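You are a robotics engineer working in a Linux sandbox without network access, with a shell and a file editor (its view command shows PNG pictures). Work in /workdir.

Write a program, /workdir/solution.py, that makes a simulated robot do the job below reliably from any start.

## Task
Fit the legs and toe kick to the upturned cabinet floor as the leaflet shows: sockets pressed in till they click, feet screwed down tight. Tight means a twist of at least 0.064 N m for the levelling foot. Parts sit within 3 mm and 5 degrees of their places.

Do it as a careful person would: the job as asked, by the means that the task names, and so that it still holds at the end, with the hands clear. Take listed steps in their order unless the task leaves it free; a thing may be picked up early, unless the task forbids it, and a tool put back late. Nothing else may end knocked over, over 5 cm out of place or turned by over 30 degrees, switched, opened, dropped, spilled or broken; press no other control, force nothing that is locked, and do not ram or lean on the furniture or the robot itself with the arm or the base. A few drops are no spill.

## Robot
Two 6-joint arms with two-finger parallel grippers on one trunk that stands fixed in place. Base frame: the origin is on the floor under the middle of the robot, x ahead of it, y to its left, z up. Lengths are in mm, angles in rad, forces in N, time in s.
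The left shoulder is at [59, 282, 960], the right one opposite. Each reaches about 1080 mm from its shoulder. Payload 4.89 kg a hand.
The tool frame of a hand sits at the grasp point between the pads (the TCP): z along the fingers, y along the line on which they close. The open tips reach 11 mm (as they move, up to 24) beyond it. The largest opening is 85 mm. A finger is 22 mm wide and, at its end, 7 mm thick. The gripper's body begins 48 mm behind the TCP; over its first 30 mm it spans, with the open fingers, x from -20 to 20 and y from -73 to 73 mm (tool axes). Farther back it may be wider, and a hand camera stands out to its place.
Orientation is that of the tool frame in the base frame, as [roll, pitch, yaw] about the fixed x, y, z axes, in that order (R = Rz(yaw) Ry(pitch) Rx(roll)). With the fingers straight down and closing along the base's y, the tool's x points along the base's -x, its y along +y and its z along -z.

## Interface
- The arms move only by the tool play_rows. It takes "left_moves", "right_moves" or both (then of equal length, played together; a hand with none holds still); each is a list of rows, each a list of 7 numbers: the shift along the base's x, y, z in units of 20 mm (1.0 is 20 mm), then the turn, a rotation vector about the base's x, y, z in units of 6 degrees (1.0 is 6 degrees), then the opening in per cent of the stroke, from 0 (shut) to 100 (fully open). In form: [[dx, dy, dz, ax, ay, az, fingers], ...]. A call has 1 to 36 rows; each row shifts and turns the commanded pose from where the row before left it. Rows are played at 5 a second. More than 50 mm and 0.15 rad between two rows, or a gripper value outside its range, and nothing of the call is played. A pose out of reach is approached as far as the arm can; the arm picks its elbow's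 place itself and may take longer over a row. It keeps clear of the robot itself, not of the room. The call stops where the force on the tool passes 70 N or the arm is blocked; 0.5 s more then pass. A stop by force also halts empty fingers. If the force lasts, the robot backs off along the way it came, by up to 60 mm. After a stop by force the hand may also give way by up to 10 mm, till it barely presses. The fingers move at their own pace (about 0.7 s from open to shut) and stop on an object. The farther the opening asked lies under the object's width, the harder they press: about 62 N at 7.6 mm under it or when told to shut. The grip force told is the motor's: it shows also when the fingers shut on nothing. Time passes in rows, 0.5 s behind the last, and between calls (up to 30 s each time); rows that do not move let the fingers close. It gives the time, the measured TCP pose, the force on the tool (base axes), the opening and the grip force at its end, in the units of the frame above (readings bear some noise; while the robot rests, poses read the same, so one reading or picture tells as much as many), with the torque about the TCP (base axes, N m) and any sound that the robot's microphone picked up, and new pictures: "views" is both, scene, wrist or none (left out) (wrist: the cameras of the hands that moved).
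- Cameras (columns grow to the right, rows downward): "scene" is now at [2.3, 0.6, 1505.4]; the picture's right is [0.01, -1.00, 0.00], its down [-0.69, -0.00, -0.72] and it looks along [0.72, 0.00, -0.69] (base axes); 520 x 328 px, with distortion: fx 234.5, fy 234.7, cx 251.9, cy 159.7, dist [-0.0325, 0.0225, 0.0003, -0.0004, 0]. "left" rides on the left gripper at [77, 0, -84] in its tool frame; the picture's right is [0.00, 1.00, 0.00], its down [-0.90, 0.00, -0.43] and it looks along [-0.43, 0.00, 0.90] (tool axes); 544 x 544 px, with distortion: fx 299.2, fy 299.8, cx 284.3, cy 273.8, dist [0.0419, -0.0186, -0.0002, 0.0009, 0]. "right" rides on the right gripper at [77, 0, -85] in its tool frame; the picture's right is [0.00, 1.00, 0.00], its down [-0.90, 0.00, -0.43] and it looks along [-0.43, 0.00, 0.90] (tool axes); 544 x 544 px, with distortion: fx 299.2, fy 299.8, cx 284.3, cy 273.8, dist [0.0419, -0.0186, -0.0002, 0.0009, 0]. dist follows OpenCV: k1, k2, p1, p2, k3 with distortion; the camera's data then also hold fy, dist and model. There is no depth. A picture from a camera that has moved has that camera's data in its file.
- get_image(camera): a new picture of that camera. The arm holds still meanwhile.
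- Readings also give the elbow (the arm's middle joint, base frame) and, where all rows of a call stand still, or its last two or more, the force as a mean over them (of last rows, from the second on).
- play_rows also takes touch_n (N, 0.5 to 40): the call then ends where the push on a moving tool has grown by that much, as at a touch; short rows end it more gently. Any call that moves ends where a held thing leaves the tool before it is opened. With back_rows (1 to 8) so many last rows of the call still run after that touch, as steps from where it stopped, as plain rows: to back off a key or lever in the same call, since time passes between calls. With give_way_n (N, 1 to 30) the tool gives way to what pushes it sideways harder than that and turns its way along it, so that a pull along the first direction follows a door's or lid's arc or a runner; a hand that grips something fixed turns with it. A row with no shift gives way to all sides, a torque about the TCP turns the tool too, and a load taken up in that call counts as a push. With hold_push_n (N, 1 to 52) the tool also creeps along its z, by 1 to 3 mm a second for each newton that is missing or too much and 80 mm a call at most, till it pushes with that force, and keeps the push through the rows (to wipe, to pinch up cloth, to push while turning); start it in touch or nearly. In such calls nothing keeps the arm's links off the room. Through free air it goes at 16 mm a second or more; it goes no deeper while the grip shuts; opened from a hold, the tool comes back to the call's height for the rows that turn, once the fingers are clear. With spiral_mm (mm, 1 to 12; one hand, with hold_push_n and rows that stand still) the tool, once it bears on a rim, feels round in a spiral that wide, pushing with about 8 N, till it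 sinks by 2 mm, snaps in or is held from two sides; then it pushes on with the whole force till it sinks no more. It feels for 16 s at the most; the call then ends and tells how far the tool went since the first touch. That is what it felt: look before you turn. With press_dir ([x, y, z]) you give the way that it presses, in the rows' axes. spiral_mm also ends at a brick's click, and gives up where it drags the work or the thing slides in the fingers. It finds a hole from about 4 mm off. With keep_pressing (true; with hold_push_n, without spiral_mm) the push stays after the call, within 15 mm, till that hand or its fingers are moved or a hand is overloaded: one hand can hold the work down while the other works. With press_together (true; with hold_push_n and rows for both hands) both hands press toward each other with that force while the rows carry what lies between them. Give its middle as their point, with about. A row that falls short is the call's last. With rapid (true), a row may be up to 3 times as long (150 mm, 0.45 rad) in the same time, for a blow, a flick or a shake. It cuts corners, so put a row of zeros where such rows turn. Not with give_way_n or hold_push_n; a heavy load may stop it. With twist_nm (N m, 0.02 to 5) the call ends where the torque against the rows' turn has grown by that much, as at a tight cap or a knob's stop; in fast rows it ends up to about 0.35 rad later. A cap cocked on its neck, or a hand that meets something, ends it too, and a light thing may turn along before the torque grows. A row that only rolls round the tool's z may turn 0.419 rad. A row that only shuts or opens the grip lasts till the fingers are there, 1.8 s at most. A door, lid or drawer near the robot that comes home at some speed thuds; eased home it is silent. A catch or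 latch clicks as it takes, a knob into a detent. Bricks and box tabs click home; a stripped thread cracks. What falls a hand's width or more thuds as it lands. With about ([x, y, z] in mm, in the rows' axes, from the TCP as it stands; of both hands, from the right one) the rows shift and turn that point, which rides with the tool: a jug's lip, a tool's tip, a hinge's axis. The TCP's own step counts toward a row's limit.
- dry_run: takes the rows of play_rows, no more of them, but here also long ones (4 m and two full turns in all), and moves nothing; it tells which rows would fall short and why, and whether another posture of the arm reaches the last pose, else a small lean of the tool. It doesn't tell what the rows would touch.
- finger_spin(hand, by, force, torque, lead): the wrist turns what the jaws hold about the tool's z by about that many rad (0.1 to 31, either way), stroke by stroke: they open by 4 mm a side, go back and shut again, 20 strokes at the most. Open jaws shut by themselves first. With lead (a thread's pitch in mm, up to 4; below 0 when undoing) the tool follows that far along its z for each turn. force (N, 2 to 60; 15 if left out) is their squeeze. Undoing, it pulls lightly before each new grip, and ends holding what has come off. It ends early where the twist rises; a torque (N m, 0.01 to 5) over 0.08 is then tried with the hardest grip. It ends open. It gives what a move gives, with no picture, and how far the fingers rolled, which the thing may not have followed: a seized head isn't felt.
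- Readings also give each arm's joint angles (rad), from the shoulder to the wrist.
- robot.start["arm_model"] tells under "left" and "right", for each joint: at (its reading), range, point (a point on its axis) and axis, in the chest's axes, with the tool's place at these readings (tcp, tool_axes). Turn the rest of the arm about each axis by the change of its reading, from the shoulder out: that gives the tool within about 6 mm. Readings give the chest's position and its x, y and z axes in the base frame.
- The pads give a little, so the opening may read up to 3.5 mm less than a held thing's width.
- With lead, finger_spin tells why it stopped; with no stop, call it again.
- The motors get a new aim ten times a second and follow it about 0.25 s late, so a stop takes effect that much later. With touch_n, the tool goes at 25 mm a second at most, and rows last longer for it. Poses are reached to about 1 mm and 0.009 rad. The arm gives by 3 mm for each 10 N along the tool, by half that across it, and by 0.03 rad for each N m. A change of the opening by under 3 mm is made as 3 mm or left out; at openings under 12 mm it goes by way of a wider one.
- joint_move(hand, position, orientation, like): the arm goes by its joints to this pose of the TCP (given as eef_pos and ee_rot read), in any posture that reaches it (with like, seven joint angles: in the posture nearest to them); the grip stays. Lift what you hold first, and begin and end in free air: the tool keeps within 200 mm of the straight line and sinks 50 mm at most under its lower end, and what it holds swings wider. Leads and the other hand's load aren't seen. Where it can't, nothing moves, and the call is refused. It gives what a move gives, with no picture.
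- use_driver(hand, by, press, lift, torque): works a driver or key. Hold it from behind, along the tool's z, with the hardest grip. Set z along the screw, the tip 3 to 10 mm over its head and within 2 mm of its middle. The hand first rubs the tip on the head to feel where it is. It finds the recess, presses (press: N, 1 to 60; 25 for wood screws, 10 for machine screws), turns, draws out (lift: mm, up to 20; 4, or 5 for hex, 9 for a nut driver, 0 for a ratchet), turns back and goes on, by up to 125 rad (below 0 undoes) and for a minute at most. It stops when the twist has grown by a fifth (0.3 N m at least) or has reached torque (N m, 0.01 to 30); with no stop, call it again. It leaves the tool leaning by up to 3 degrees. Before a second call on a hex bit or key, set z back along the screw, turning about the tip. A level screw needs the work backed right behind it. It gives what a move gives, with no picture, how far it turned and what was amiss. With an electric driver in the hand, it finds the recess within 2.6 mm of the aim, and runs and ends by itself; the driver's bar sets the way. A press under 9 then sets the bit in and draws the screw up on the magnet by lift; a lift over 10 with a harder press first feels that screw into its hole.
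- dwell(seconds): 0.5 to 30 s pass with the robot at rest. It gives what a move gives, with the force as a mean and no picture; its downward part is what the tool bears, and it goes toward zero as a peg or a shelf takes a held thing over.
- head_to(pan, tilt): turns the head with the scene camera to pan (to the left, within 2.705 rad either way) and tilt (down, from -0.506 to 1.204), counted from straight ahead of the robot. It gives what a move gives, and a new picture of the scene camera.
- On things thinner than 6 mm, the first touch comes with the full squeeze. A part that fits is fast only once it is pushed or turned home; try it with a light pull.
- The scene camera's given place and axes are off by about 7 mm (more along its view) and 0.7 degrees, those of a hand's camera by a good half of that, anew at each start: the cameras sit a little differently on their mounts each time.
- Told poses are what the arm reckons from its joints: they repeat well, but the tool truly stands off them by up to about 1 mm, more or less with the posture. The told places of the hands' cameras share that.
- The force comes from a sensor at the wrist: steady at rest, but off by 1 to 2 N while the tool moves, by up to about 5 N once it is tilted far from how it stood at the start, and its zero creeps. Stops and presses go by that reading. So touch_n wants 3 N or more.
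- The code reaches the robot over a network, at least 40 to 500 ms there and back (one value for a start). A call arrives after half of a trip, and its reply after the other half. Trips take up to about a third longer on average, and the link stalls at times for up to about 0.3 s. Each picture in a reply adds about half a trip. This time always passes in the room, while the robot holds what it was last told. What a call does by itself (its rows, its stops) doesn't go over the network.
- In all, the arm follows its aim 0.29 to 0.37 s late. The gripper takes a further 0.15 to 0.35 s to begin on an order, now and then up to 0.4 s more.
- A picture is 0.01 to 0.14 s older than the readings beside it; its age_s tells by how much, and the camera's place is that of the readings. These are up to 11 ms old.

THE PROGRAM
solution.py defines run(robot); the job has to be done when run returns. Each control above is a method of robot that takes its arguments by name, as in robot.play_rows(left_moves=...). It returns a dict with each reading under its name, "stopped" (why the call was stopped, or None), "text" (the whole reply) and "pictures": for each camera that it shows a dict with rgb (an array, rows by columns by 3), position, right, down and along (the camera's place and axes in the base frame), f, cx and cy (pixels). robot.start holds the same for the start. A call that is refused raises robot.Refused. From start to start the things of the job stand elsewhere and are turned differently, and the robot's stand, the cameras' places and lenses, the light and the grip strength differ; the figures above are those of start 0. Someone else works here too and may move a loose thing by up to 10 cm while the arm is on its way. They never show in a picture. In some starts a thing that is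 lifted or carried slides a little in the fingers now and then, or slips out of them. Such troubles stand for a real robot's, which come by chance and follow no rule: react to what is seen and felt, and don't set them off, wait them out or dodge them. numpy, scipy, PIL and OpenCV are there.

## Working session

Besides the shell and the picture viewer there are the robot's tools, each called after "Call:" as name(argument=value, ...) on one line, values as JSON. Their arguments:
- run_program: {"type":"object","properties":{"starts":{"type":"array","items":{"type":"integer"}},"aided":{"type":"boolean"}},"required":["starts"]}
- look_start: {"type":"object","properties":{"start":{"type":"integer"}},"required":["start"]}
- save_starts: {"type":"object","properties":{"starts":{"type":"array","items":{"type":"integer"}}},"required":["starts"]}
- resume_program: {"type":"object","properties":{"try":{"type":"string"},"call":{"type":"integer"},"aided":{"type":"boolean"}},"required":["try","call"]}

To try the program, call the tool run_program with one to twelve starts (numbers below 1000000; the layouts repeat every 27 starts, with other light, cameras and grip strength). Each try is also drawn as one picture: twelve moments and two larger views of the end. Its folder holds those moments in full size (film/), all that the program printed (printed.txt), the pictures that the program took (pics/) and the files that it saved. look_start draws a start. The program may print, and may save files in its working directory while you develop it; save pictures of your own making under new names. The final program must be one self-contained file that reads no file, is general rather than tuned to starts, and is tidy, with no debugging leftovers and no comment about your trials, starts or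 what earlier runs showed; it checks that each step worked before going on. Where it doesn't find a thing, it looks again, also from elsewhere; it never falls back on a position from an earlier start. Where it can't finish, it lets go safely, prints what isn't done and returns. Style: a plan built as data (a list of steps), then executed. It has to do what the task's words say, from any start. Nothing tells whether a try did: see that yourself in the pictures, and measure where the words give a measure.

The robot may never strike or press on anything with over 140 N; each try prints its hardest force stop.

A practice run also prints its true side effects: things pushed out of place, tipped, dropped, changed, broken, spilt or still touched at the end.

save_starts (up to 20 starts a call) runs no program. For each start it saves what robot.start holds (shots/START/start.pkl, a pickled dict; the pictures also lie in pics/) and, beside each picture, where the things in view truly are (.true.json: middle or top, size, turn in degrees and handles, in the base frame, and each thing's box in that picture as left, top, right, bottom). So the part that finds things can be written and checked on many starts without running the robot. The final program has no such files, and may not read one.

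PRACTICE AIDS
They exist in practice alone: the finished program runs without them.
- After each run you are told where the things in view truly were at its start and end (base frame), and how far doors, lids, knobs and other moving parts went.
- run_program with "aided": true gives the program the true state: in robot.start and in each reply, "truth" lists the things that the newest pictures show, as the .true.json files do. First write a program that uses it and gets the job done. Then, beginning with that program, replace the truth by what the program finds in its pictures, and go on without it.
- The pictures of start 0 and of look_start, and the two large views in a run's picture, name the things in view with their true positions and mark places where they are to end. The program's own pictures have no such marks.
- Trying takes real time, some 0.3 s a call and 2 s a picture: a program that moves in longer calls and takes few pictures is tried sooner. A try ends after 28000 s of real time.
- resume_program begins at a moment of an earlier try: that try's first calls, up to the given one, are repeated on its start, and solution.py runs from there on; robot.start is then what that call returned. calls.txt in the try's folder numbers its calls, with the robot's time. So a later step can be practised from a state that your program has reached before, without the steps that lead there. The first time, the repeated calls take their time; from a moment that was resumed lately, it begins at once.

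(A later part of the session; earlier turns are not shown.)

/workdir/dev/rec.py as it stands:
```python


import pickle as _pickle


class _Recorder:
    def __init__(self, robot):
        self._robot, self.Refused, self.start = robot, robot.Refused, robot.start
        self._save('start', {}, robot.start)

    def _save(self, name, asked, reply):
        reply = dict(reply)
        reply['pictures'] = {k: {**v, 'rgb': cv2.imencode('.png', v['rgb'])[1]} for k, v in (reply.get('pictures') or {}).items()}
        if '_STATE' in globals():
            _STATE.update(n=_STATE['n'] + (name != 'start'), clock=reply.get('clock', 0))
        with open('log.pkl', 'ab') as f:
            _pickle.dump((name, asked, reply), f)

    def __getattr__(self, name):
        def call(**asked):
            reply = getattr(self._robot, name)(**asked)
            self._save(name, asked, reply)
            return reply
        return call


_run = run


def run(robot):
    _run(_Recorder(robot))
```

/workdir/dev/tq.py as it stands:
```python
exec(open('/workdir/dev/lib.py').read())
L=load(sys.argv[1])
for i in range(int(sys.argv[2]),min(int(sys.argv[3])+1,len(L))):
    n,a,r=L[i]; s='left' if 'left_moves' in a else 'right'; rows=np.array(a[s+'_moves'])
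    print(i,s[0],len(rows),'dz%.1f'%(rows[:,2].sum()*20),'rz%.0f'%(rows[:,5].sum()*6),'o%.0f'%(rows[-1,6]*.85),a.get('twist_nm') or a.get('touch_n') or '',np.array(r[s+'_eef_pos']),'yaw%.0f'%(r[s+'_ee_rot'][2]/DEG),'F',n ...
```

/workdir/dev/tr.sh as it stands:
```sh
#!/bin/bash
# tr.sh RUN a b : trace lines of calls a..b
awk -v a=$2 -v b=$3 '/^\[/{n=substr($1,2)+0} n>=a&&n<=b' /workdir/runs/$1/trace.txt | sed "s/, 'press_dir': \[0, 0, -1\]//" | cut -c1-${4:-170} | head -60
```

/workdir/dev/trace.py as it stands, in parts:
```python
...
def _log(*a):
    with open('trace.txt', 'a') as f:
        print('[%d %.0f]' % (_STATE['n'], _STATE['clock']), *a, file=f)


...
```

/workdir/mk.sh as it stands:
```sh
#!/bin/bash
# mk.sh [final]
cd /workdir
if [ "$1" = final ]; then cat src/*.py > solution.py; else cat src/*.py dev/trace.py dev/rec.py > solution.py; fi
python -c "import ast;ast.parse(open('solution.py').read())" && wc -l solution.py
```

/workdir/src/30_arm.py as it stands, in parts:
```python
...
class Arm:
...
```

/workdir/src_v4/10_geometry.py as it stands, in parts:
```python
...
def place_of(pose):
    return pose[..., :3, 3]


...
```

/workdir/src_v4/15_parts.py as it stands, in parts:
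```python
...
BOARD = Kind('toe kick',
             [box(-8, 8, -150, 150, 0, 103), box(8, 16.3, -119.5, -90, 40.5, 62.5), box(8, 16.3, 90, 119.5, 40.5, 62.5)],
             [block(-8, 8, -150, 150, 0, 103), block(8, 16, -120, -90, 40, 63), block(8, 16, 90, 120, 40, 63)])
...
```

```bash
cd /workdir; dev/tr.sh 019_start90 0 70; python3 dev/tq.py 019_start90 6 48 | cut -c1-120
```

```text
[0 878] == slide the toe kick down on the tongues
[0 878]   pick left toe kick (775.0 335.9 749.7 y-89.9 t0.2) lean 0 w 16.0 cost 1.1 
[1 882]   behold toe kick [0.3 0.5 0. ] [0.2 0.  0.1] merit 0.84 local (3.2 405.5 -18.3 y-90.0 t0.0)
[2 884]   behold toe kick [-0.2  0.   0.1] [ 0.   0.  -0.1] merit 0.86 local (3.0 405.5 -18.2 y-90.1 t0.0)
[7 895]   lifted w 16.1
[38 951]   gauge [-0.2  0.1 -0.2] [ 0.2 -0.1  0.1] merit 0.78
[38 951]   track [ 0.7  0.5 -0.3] [-0.   0.  -0.2] merit 0.00 n 0
[42 958]   lined up lean 0 part (-64.0 -0.0 0.5 y-0.0 t0.0)
[44 965]   lower short 0.0 F [-0.1 -0.3  1.2] stopped in row 16 (l 
[44 965]   insert True [ 0.4 -0.2  0. ] [0.1 0.  0. ]
[47 972]   track [-1.1 -0.5  0.2] [ 0. -0.  0.] merit 0.86 n 166
[47 972]   behold toe kick [1.9 1.  0.2] [-0.   0.   0.3] merit 0.88 local (-62.1 1.0 0.7 y0.3 t0.0)
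[47 972]   accepted
[47 972] == centre the toe kick
[48 974]   track [ 0.1 -0.2 -0. ] [-0.  0.  0.] merit 0.81 n 166
[48 974]   behold toe kick [ 1.8  1.8 -0.1] [-0.   0.   0.1] merit 0.93 local (-62.2 1.8 0.4 y0.1 t0.0)
[48 974]   nudge [ 0.  -1.8 -0. ] [0. 0. 0.]
[49 976]   behold toe kick [-0.   0.4 -0. ] [-0.  -0.  -0.1] merit 0.91 local (-62.2 2.2 0.4 y0.0 t0.0)
[50 980]   behold toe kick [ 0.1 -0.6  0. ] [0.  0.  0.1] merit 0.88 local (-62.1 1.6 0.4 y0.1 t0.0)
[57 997]   track [ 0.   0.2 -0. ] [-0.  0. -0.] merit 0.84 n 166
[57 997]   behold toe kick [-0.1 -0.  -0. ] [ 0. -0. -0.] merit 0.93 local (-62.2 -0.2 0.4 y0.1 t0.0)
6 l 5 dz14.0 rz0 o7  [774.8 336.4 826.3] yaw-180 F [ 0.2 -0.5 -3.6] T [-0.17  0.08 -0.09] w 16.1 
7 l 4 dz22.3 rz0 o7  [774.8 336.4 850.2] yaw-180 F [ 0.1  0.6 -3.9] T [-0.07  0.    0.01] w 16.1 
8 l 4 dz0.9 rz0 o7 5 [774.7 336.4 850. ] yaw-180 F [-0.1  0.7 -3.7] T [-0.08 -0.03  0.01] w 16.1 
9 l 4 dz1.9 rz0 o7 5 [774.6 336.4 852.2] yaw-180 F [ 0.1  0.6 -3.6] T [-0.06  0.    0.01] w 16.1 
10 l 4 dz-0.3 rz4 o7 5 [769.8 337.1 852. ] yaw-176 F [ 0.7  0.5 -3.2] T [-0.05  0.09  0.02] w 16.1 
11 l 4 dz-0.1 rz8 o7 5 [759.1 336.1 851.9] yaw-168 F [ 0.9  0.7 -3.5] T [-0.06  0.12  0.02] w 16.1 
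12 l 4 dz-0.0 rz7 o7 5 [749.6 336.3 851.8] yaw-161 F [ 0.5  0.9 -3.1] T [-0.1   0.04  0.01] w 16.1 
13 l 4 dz0.1 rz8 o7 5 [739.2 335.6 852.1] yaw-154 F [ 0.5  0.4 -3.1] T [-0.02  0.07  0.01] w 16.1 
14 l 4 dz-0.2 rz8 o7 5 [728.8 336.6 851.6] yaw-146 F [ 0.1  0.9 -3. ] T [-0.1   0.    0.01] w 16.1 
15 l 4 dz0.3 rz7 o7 5 [718.3 336.1 852.3] yaw-138 F [ 0.5  0.8 -3.1] T [-0.09  0.06  0.01] w 16.1 
16 l 4 dz-0.5 rz7 o7 5 [708.3 335.8 852.1] yaw-131 F [ 0.6  0.6 -3. ] T [-0.05  0.08  0.02] w 16.1 
17 l 4 dz-0.3 rz8 o7 5 [698.3 335.9 851.5] yaw-123 F [ 0.6  0.8 -3. ] T [-0.08  0.08  0.02] w 16.1 
18 l 4 dz0.3 rz7 o7 5 [687.7 336.4 851.4] yaw-116 F [ 0.9  1.1 -3.2] T [-0.12  0.12  0.02] w 16.1 
19 l 4 dz0.4 rz8 o7 5 [678.1 336.  852.1] yaw-108 F [ 0.6  0.6 -2.9] T [-0.05  0.07  0.  ] w 16.1 
20 l 4 dz-0.3 rz7 o7 5 [667.5 335.9 851.7] yaw-101 F [ 0.3  0.9 -2.8] T [-0.1   0.03  0.  ] w 16.1 
21 l 4 dz0.1 rz8 o7 5 [657.7 336.3 852. ] yaw-93 F [ 0.6  0.7 -3.1] T [-0.06  0.08  0.01] w 16.1 
22 l 4 dz-0.2 rz4 o7 5 [651.8 335.8 851.6] yaw-90 F [ 0.5  0.8 -3.1] T [-0.09  0.06  0.01] w 16.1 
23 l 4 dz0.2 rz0 o7 5 [652.4 321.7 852.6] yaw-89 F [ 0.2  1.2 -3.2] T [-0.14  0.03  0.01] w 16.1 
24 l 4 dz-0.8 rz-1 o7 5 [651.5 292.3 851.3] yaw-91 F [ 0.3  1.1 -3.1] T [-0.13  0.05  0.01] w 16.1 
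25 l 4 dz0.5 rz-0 o7 5 [652.7 263.4 852.2] yaw-91 F [ 0.3  1.1 -3.2] T [-0.15  0.04  0.01] w 16.1 
26 l 4 dz-0.4 rz-0 o7 5 [652.4 234.5 851.7] yaw-91 F [ 0.4  1.1 -3.3] T [-0.14  0.06  0.01] w 16.1 
27 l 4 dz0.1 rz-0 o7 5 [652.5 204.9 851.7] yaw-92 F [ 0.3  1.  -2.9] T [-0.12  0.04  0.01] w 16.1 
28 l 4 dz0.1 rz0 o7 5 [652.9 177.  851.8] yaw-92 F [ 0.1  1.2 -2.7] T [-0.15  0.01  0.01] w 16.1 
29 l 4 dz0.0 rz-0 o7 5 [652.6 147.7 852.1] yaw-92 F [ 0.4  1.1 -2.7] T [-0.13  0.06  0.01] w 16.1 
30 l 4 dz-0.2 rz-0 o7 5 [652.8 117.8 851.9] yaw-92 F [ 0.2  0.8 -3.1] T [-0.09  0.03  0.01] w 16.1 
31 l 4 dz-0.0 rz-0 o7 5 [653.1  90.3 851.8] yaw-92 F [ 0.2  0.8 -3.2] T [-0.09  0.03  0.01] w 16.1 
32 l 4 dz0.1 rz0 o7 5 [653.2  60.1 851.7] yaw-92 F [ 0.3  0.4 -3.2] T [-0.03  0.05  0.  ] w 16.1 
33 l 4 dz0.2 rz0 o7 5 [653.2  31.4 852. ] yaw-91 F [ 0.2  1.1 -3. ] T [-0.13  0.01  0.01] w 16.1 
34 l 4 dz-0.1 rz0 o7 5 [653.4   2.7 852. ] yaw-91 F [ 0.4  1.2 -3.3] T [-0.15  0.05  0.01] w 16.1 
35 l 4 dz-0.1 rz1 o7 5 [653.5 -26.3 851.8] yaw-90 F [ 0.   0.8 -3.3] T [-0.09  0.01  0.01] w 16.1 
36 l 4 dz0.1 rz0 o7 5 [653.7 -54.9 851.7] yaw-90 F [ 0.7  0.8 -3. ] T [-0.08  0.09  0.01] w 16.1 
37 l 4 dz0.2 rz0 o7 5 [654.3 -70.1 851.5] yaw-90 F [ 0.3  1.1 -3.2] T [-0.13  0.04  0.01] w 16.1 
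38 l 5 dz0.4 rz0 o7  [653.2 -69.9 852.3] yaw-89 F [ 0.3  0.8 -3.2] T [-0.09  0.04  0.01] w 16.1 
39 l 4 dz4.2 rz-0 o7 5 [665.6 -69.6 856.9] yaw-89 F [ 0.   0.7 -3.3] T [-0.09 -0.01  0.01] w 16.1 
40 l 4 dz8.1 rz-0 o7 5 [691.8 -69.4 864.5] yaw-90 F [-0.2  0.6 -3.2] T [-0.06 -0.04  0.01] w 16.1 
41 l 4 dz4.8 rz-0 o7 5 [705.  -68.9 870.1] yaw-90 F [ 0.2  0.7 -3.3] T [-0.08  0.02  0.01] w 16.1 
42 l 3 dz-0.8 rz0 o7  [705.3 -69.  868.9] yaw-90 F [-0.2  0.3 -3.4] T [-0.02 -0.03  0.01] w 16.1 
43 l 9 dz0.4 rz-0 o7  [710.6 -69.  869.3] yaw-90 F [ 0.1  0.5 -3.1] T [-0.05  0.01  0.  ] w 16.1 
44 l 16 dz-42.0 rz-0 o7 4 [711.  -69.1 832.3] yaw-90 F [ 0.   0.2 -1.9] T [-0.09  0.03  0.02] w 16.1 row 16
45 l 1 dz0.0 rz0 o28  [711.1 -69.1 832.5] yaw-90 F [0.2 0.5 0.4] T [-0.05  0.01  0.02] w 28.3 
46 l 8 dz95.0 rz-0 o28  [710.6 -68.8 926.8] yaw-90 F [0.5 0.7 0. ] T [-0.08  0.06  0.  ] w 28.3 
47 l 16 dz73.0 rz-90 o85  [ 644.6  -69.  1000. ] yaw180 F [0.4 0.6 0.3] T [-0.07  0.05  0.01] w 85.2 
48 l 5 dz0.0 rz0 o85  [643.5 -68.4 999.6] yaw-180 F [0.5 0.8 0.2] T [-0.09  0.07  0.  ] w 85.2 
```

```bash
cd /workdir; cat > dev/x_slip.py <<'E'
_play0, _steps = Arm.play, [0]


def _slipping(arm, path=(), opening=None, rest=0, look=False, **options):
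    if arm.held and arm.held.kind is BOARD and options.get('touch_n') == 5 and rest == 2:
        _steps[0] += 1
        if _steps[0] in SLIPS:
            _log('  INDUCED SLIP at', np.round(place_of(arm.pose)))
            _play0(arm, opening=20, rest=2)
            _play0(arm, opening=7, rest=3)
    return _play0(arm, path, opening, rest, look, **options)


Arm.play = _slipping
E
echo "SLIPS = (2, 9, 17, 24, 31, 38)" > /tmp/k.py; python3 dev/mkres.py 017_start90,016_start71 /tmp/k.py dev/x_slip.py
```

```text
017_start90 resume at call 291
016_start71 resume at call 299
```

Call:
resume_program(try="017_start90", call=291)

```text
start 90: the program ran to its end; ended at 1147 s after 141 calls; force stops 0; side effects: none; picture: runs/020_start90/film.png
truly, at the start (base frame, mm): toe kick board middle [775.0, 331.0, 801.0], turned 180.0 degrees; cabinet leg middle [759.0, -453.0, 793.0], turned -167.0 degrees; cabinet leg middle [830.0, -390.0, 793.0], turned -90.0 degrees; cabinet leg middle [692.0, -480.0, 793.0], turned 38.0 degrees; cabinet leg middle [659.0, -394.0, 793.0], turned 41.0 degrees; toe kick clip middle [850.0, 163.0, 766.0], turned -93.0 degrees; toe kick clip middle [927.0, 270.0, 766.0], turned -176.0 degrees; leg socket middle [648.0, 169.0, 770.0], turned 178.0 degrees; levelling foot middle [864.0, -467.0, 768.0], turned 95.0 degrees; leg socket middle [660.0, 250.0, 770.0], turned -90.0 degrees; levelling foot middle [686.0, -269.0, 768.0], turned 116.0 degrees; leg socket middle [729.0, 138.0, 770.0], turned -10.0 degrees; levelling foot middle [966.0, -464.0, 764.0], turned 169.0 degrees; leg socket middle [775.0, 252.0, 770.0], turned -1.0 degrees; levelling foot middle [724.0, -370.0, 768.0], turned 10.0 degrees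; cabinet floor panel middle [775.0, -70.0, 759.0], turned -90.0 degrees
truly, at the end (base frame, mm): toe kick board middle [713.0, -71.0, 820.0], turned -90.0 degrees; cabinet leg middle [868.0, 34.0, 821.0], turned -153.0 degrees; cabinet leg middle [754.0, -176.0, 822.0], turned -93.0 degrees; cabinet leg middle [868.0, -175.0, 821.0], turned 27.0 degrees; cabinet leg middle [753.0, 34.0, 821.0], turned 27.0 degrees; toe kick clip middle [747.0, -176.0, 815.0], turned -90.0 degrees; toe kick clip middle [746.0, 34.0, 815.0], turned -90.0 degrees; leg socket middle [869.0, -175.0, 778.0], turned 90.0 degrees; levelling foot middle [868.0, -175.0, 866.0], turned 90.0 degrees; levelling foot middle [753.0, 34.0, 866.0], turned 113.0 degrees; leg socket middle [754.0, -176.0, 778.0], turned -90.0 degrees; levelling foot middle [754.0, -176.0, 866.0], turned 163.0 degrees; leg socket middle [868.0, 34.0, 778.0], turned -90.0 degrees; levelling foot middle [868.0, 35.0, 866.0], turned 35.0 degrees; cabinet face frame middle [382.0, 842.0, 834.0], turned -177.0 degrees; cabinet hinge middle [682.0, 742.0, 835.0], turned 179.0 degrees
```

```bash
cd /workdir; r=$(ls runs | tail -1); echo $r; cut -c1-150 runs/$r/trace.txt | head -80
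```

```text
020_start90
[0 878] == slide the toe kick down on the tongues
[0 878]   pick left toe kick (775.0 335.9 749.7 y-89.9 t0.2) lean 0 w 16.0 cost 1.1 
[1 882]   behold toe kick [0.3 0.5 0. ] [0.2 0.  0.1] merit 0.84 local (3.2 405.5 -18.3 y-90.0 t0.0)
[2 884]   behold toe kick [-0.6  0.2  0.1] [ 0.  -0.  -0.1] merit 0.88 local (2.6 405.7 -18.2 y-90.1 t0.0)
[7 895]   lifted w 16.1
[8 896]   INDUCED SLIP at [775. 336. 850.]
[20 917]   gauge [-0.   0.6 -1.7] [-0.2  0.  -0.3] merit 0.71
[20 917]   !! line_up Setback the toe kick has slid down in the fingers 
[20 917]   RECOVER the toe kick has slid down in the fingers
[25 925]   INDUCED SLIP at [746. 337. 854.]
[36 941]   gauge [-10.   -4.1  -9.7] [-3.6  8.8  0.6] merit 0.81
[36 941]   !! line_up Setback the toe kick has slid down in the fingers 
[36 941]   RECOVER the toe kick has slid down in the fingers
[43 952]   INDUCED SLIP at [700. 335. 864.]
[54 970]   gauge [5.6 7.6 9.2] [ 7.2 -4.7 -0.5] merit 0.68
[54 970]   !! line_up Setback the toe kick has slid down in the fingers 
[54 970]   RECOVER the toe kick has slid down in the fingers
[60 979]   INDUCED SLIP at [657. 336. 855.]
[71 998]   gauge [-0.1 -0.3  0.9] [-0.4 -0.   0.2] merit 0.73
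[71 998]   !! line_up Setback the toe kick has slid down in the fingers 
[71 998]   RECOVER the toe kick has slid down in the fingers
[77 1011]   INDUCED SLIP at [657. 177. 854.]
[88 1030]   gauge [ 0.  -5.9  1. ] [-4.4  0.3 -0.4] merit 0.77
[88 1030]   !! line_up Setback the toe kick has slid down in the fingers 
[88 1030]   RECOVER the toe kick has slid down in the fingers
[94 1043]   INDUCED SLIP at [656.  27. 854.]
[105 1060]   gauge [0.1 0.8 0.5] [ 1.7 -0.   0.1] merit 0.79
[105 1060]   !! line_up Setback the toe kick has slid down in the fingers 
[105 1060]   RECOVER the toe kick has slid down in the fingers
[111 1071]   gauge [ 0.1  0.1 -0.2] [ 0.1  0.  -0. ] merit 0.78
[111 1071]   track [ 0.   0.3 -0.5] [-0. -0. -0.] merit 0.26 n 3
[114 1076]   lined up lean 4 part (-120.0 0.0 0.0 y0.0 t0.0)
[115 1078]   lower short 0.3 F [ 0.1 -0.2  1.7] stopped in row 7 (le 
[118 1085]   track [-1.1 -0.7  0.2] [ 0.  -0.   0.1] merit 0.69 n 148
[118 1085]   behold toe kick [1.1 9.5 0. ] [0.  0.  0.2] merit 0.92 local (-118.8 9.5 0.0 y0.2 t0.0)
[118 1085]   pick right toe kick (653.7 -60.6 767.9 y0.5 t0.0) lean 0 w 16.0 cost 0.9 
[120 1094]   behold toe kick [-1.2 -1.2  0. ] [ 0.   0.  -0.2] merit 0.92 local (-120.1 8.3 0.0 y-0.0 t0.0)
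[121 1098]   behold toe kick [-0.8 -0.7  0.1] [-0.  -0.  -0.1] merit 0.85 local (-120.8 7.6 0.1 y-0.1 t0.0)
[126 1108]   lifted w 16.1
[129 1113]   gauge [-0.9  0.  -1.6] [ 0.2 -0.3  0. ] merit 0.75
[129 1113]   track [-0.9 -1.1  0. ] [-0.   0.  -0.1] merit 0.00 n 0
[133 1120]   lined up lean 0 part (-64.0 0.0 0.5 y-0.0 t0.0)
[135 1126]   lower short -2.2 F [-0.5  0.8  0.4] stopped in row 16 (r 
[135 1126]   insert True [ 0.  -0.7 -2.2] [-0.1 -0.2 -0. ]
[138 1134]   track [-0.5 -0.7  0.1] [-0.  -0.   0.1] merit 0.90 n 164
[138 1134]   behold toe kick [ 1.1  0.6 -0.2] [ 0.  0. -0.] merit 0.92 local (-62.9 0.6 0.3 y-0.0 t0.0)
[138 1134]   accepted
[138 1134] == centre the toe kick
[140 1143]   track [ 1.2  2.  -0. ] [0. 0. 0.] merit 0.85 n 165
[140 1143]   behold toe kick [ 1.   0.5 -0. ] [0. 0. 0.] merit 0.92 local (-63.0 0.5 0.5 y0.0 t0.0)
```

```bash
cd /workdir; cp -r src src_v5; for s in 88 98 105; do n=$(grep "!!.*fingers met" runs/017_start$s/trace.txt | head -1 | sed 's/\[\([0-9]*\) .*/\1/'); echo "--$s $n"; dev/tr.sh 017_start$s $((n-5)) $((n+12)) 150| head -14; python3 dev/tq.py 017_start$s $((n-3)) $n | cut -c1-120; done; echo; dev/tr.sh 017_start88 163 182 150
```

```text
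--88 74
[69 233]   track [ 0.2 -0.   0.4] [-0.  -0.   0.2] merit 0.93 n 177
[69 233]   behold socket [-0.1  0.1 -0.3] [ 0.  -0.  -0.2] merit 0.68 local (-20.1 -104.9 -0.3 y-0.2 t0.0)
[69 233]   accepted
[69 233] == press in the front left socket
[69 233]   pick left socket (750.1 248.5 759.9 y-179.8 t1.2) lean 1 w 36.0 cost 1.4 
[71 242]   behold socket [ 0.1  0.3 -0. ] [ 0.6 -1.1  0.2] merit 0.63 local (-26.5 319.3 -7.9 y-179.6 t0.0)
[74 248]   !! pick_up Setback the fingers met something on their way to a socket 
[74 248]   RECOVER the fingers met something on their way to a socket
[74 248]   look_around [750. 249. 770.]
[78 259]   track [-0.6 -0.4 -0.2] [ 0.  -0.   0.1] merit 0.86 n 479
[78 259]   loose toe kick (775.4 333.8 750.0 y-90.0 t0.2) 0.78; clip (869.6 134.6 749.4 y-168.6 t0.1) 0.77; clip (951.5 268.9 749.8 y44.5 t0.3) 0.80; 
[78 259]   pick left socket (741.9 219.7 759.6 y1.0 t0.6) lean 1 w 36.0 cost 1.2 
[79 266]   behold socket [-0.1  0.1  0. ] [-0.  -0.6  0.2] merit 0.51 local (-33.7 290.8 -8.2 y1.1 t0.0)
[84 276]   lifted w 38.7
71 l 18 dz-149.7 rz-60 o48  [751.3 249.8 861. ] yaw120 F [1.  0.3 0.7] T [-0.03  0.13  0.03] w 48.0 
72 l 3 dz-20.6 rz0 o48  [750.2 248.7 840.2] yaw120 F [0.7 0.5 0.1] T [-0.06  0.1   0.03] w 48.0 
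73 l 13 dz-49.8 rz0 o48 5 [751.1 248.9 811. ] yaw121 F [1.  0.5 1.5] T [-0.06  0.2   0.02] w 48.0 row 10
74 l 3 dz70.0 rz-0 o48  [750.3 248.7 881. ] yaw121 F [ 0.7  0.2 -0.1] T [-0.03  0.09  0.  ] w 48.0 
--98 27
[22 74] == list the parts
[22 74]   loose 
      toe kick (776.0 435.0 750.0 y-90.0 t0.3) 0.77 
      socket (772.3 289.9 760.2 y128.2 t4.1) 0.75 
      socket (661.6 255.1 760.0 y-0.0 t0.8) 0.72 
      socket (956.6 357.7 755.0 y149.2 t24.1) 0.80 
      clip (857.6 340.0 749.5 y145.8 t0.6) 0.87 
      socket (597.0 345.9 758.4 y20.9 t50.6) 0.73 
      clip (881.0 255.2 750.1 y-0.3 t0.2) 0.86 
      foot (857.9 -373.8 750.8 y-7.6 t3.7) 0.62 
      foot (741.1 -235.8 750.1 y-4.9 t2.6) 0.59 
      leg (898.6 -200.6 750.0 y1.9 t0.1) 0.68 
      leg (943.1 -352.7 750.1 y-20.0 t0.9) 0.67 
      leg (976.5 -252.6 757.0 y1.9 t89.8) 0.76 
24 r 24 dz-149.0 rz0 o48  [645.8 255.9 859.8] yaw-180 F [-0.7 -0.1  0. ] T [ 0.   -0.09  0.02] w 48.3 
25 r 3 dz-18.6 rz-0 o48  [649.4 256.  841.1] yaw180 F [-0.6  1.  -0.2] T [-0.18 -0.08  0.01] w 48.3 
26 r 13 dz-49.1 rz0 o48 5 [653.5 254.4 808.5] yaw180 F [-0.8  0.4  0. ] T [-0.06 -0.09  0.  ] w 48.3 row 11
27 r 3 dz68.9 rz-0 o48  [641.8 254.7 878. ] yaw180 F [-0.3  0.8 -0.9] T [-0.13 -0.06 -0.01] w 48.3 
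--105 27
[22 80] == list the parts
[22 80]   loose 
      toe kick (774.3 385.9 749.4 y-89.9 t0.3) 0.73 
      socket (749.7 206.1 759.7 y0.2 t0.3) 0.69 
      socket (749.9 300.6 759.4 y0.5 t0.7) 0.69 
      socket (659.8 205.4 759.3 y0.3 t0.4) 0.66 
      socket (641.1 283.4 759.2 y60.8 t0.6) 0.68 
      clip (975.1 310.4 744.3 y-28.6 t11.4) 0.83 
      clip (874.0 223.3 749.2 y151.5 t0.7) 0.82 
      foot (848.9 -419.2 750.3 y-3.2 t1.1) 0.72 
      leg (775.5 -414.9 750.5 y-5.0 t0.4) 0.72 
      leg (951.0 -304.8 756.2 y-5.7 t89.9) 0.79 
      foot (646.8 -430.8 749.7 y-0.0 t0.3) 0.67 
      leg (830.0 -341.1 750.6 y7.5 t0.1) 0.76 
24 r 23 dz-149.6 rz0 o48  [644.8 205.6 859.5] yaw-180 F [ 0.6 -0.2 -0.5] T [ 0.02  0.07 -0.01] w 48.3 
25 r 3 dz-18.9 rz-1 o48  [648.9 204.  840.8] yaw180 F [ 1.   0.3 -0.3] T [-0.04  0.13 -0.01] w 48.3 
26 r 13 dz-49.5 rz0 o48 5 [653.6 204.6 813.2] yaw180 F [0.6 0.  1.1] T [-0.03  0.1  -0.01] w 48.3 row 9 
27 r 3 dz69.0 rz0 o48  [641.1 204.4 882.1] yaw180 F [0.3 0.8 0. ] T [-0.09  0.03 -0.05] w 48.3 

[163 505]   track [-0.4  0.2 -0. ] [ 0. -0. -0.] merit 0.86 n 84
[163 505]   behold clip [ 0.  -0.4 -0.4] [-0.1  0.  -0.1] merit 0.80 local (-20.1 104.5 29.6 y-0.1 t0.1)
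[163 505]   accepted
[163 505] == set on the rear left foot
[163 505]   pick right foot (717.4 -402.6 749.9 y1.8 t0.6) lean 11 w 49.5 cost 1.5 
[165 515]   behold foot [-0.3  0.6 -0. ] [0.2 0.6 0.3] merit 0.79 local (-59.9 -330.6 -17.6 y1.9 t0.1)
[170 526]   lifted w 48.9
[171 531]   gauge [ 1.   1.4 -4.7] [ 0.5 -1.3 -2.6] merit 0.78
[171 531]   track [ 0.5  1.5 -0.2] [-0.1  0.  -0.2] merit 0.84 n 66
[171 531]   !! line_up Setback the foot cannot be set down as it is held 
[171 531]   RECOVER the foot cannot be set down as it is held
[172 536]   gauge [ 0.1 -0.2  0.1] [ 0.   0.  -0.3] merit 0.79
[172 536]   track [-0.1 -0.4  0.3] [ 0.  -0.  -0.1] merit 0.71 n 44
[173 538]   lined up lean 9 part (-90.0 0.0 0.0 y60.0 t0.0)
[174 541]   lower short -0.2 F [ 0.  -0.6 -0.3] stopped in row 8 (ri 
[176 544]   track [ 0.1 -0.2 -0. ] [-0. -0.  0.] merit 0.89 n 175
[176 544]   behold foot [ 0.4  0.6 -0. ] [ 0.   0.  -0.3] merit 0.75 local (-89.6 0.6 -0.0 y59.7 t0.0)
[176 544]   pick left foot (686.8 -69.6 767.8 y59.6 t0.0) lean 10 w 49.5 cost 1.2 
[178 555]   behold foot [-0.7 -1.2 -0.1] [-0. -0. -2.] merit 0.77 local (-90.3 -0.6 -0.1 y57.7 t0.0)
```

```bash
cd /workdir
./mk.sh; cat dev/sb.sh dev/tq3.py
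```

```text
1843 solution.py
#!/bin/bash
for d in $(ls -d /workdir/runs/$1_start* | sort -t t -k3 -n); do echo -n "${d##*start}: $(cat $d/printed.txt | tr '\n' ' ')"; awk '/==/{st=$0; sub(/.*== /,"",st)} /RECOVER/{r=$0; sub(/.*RECOVER /,"",r); printf "%s {%s: %s}  ", $1, st, r} /nudge/{printf "%s N(%s) ",$1,substr(st,1,6)} /insert False/{printf "%s insF(%s) ",$1,st} /force on the tool/{printf "%s FORCE(%s) ",$1,st} /REST/{printf "R "} END{print ""}' $d/trace.txt; done
exec(open('/workdir/dev/lib.py').read())
for d in sorted(sum((glob.glob(f'/workdir/runs/{n}_start*') for n in sys.argv[1:]),[])):
    out=[];tot=0;prev=None;ramp=None;last=None;where=None;mx=0
    with open(d+'/log.pkl','rb') as f:
        while True:
            try: n,a,r=pickle.load(f)
            except EOFError: break
            s='left' if 'left_moves' in a else 'right'
            R=Rotation.from_euler('xyz',r[s+'_ee_rot']).as_matrix()
            if 'twist_nm' in a:
                p=np.array(r[s+'_eef_pos'])
                if where is not None and length((p-where)[:2])>50: out.append(last); tot=0; ramp=None; mx=0
                where=p
                R0=Rotation.from_euler('xyz',prev[s+'_ee_rot']).as_matrix(); by=-np.sum(a[s+'_moves'],0)[5]*6*DEG
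                tot+=by/2+wrapped(-yaw_of(frame(R@R0.T))-by/2)
                T=np.array(r[s+'_torque'])@R[:,2]/R[2,2]
                if a['twist_nm']>.1 and T>0.085 and ramp is None: ramp=tot
                if tot<17.5: mx=max(mx,T)
                last='l%2.0f %.2f>%.2f %.2f (%.2f)'%(math.degrees(math.acos(min(1,-R[2,2]))),ramp or 0,tot,T,mx)
            prev=r
    print(d[-11:].ljust(11),*out,last,sep=' | ')
```

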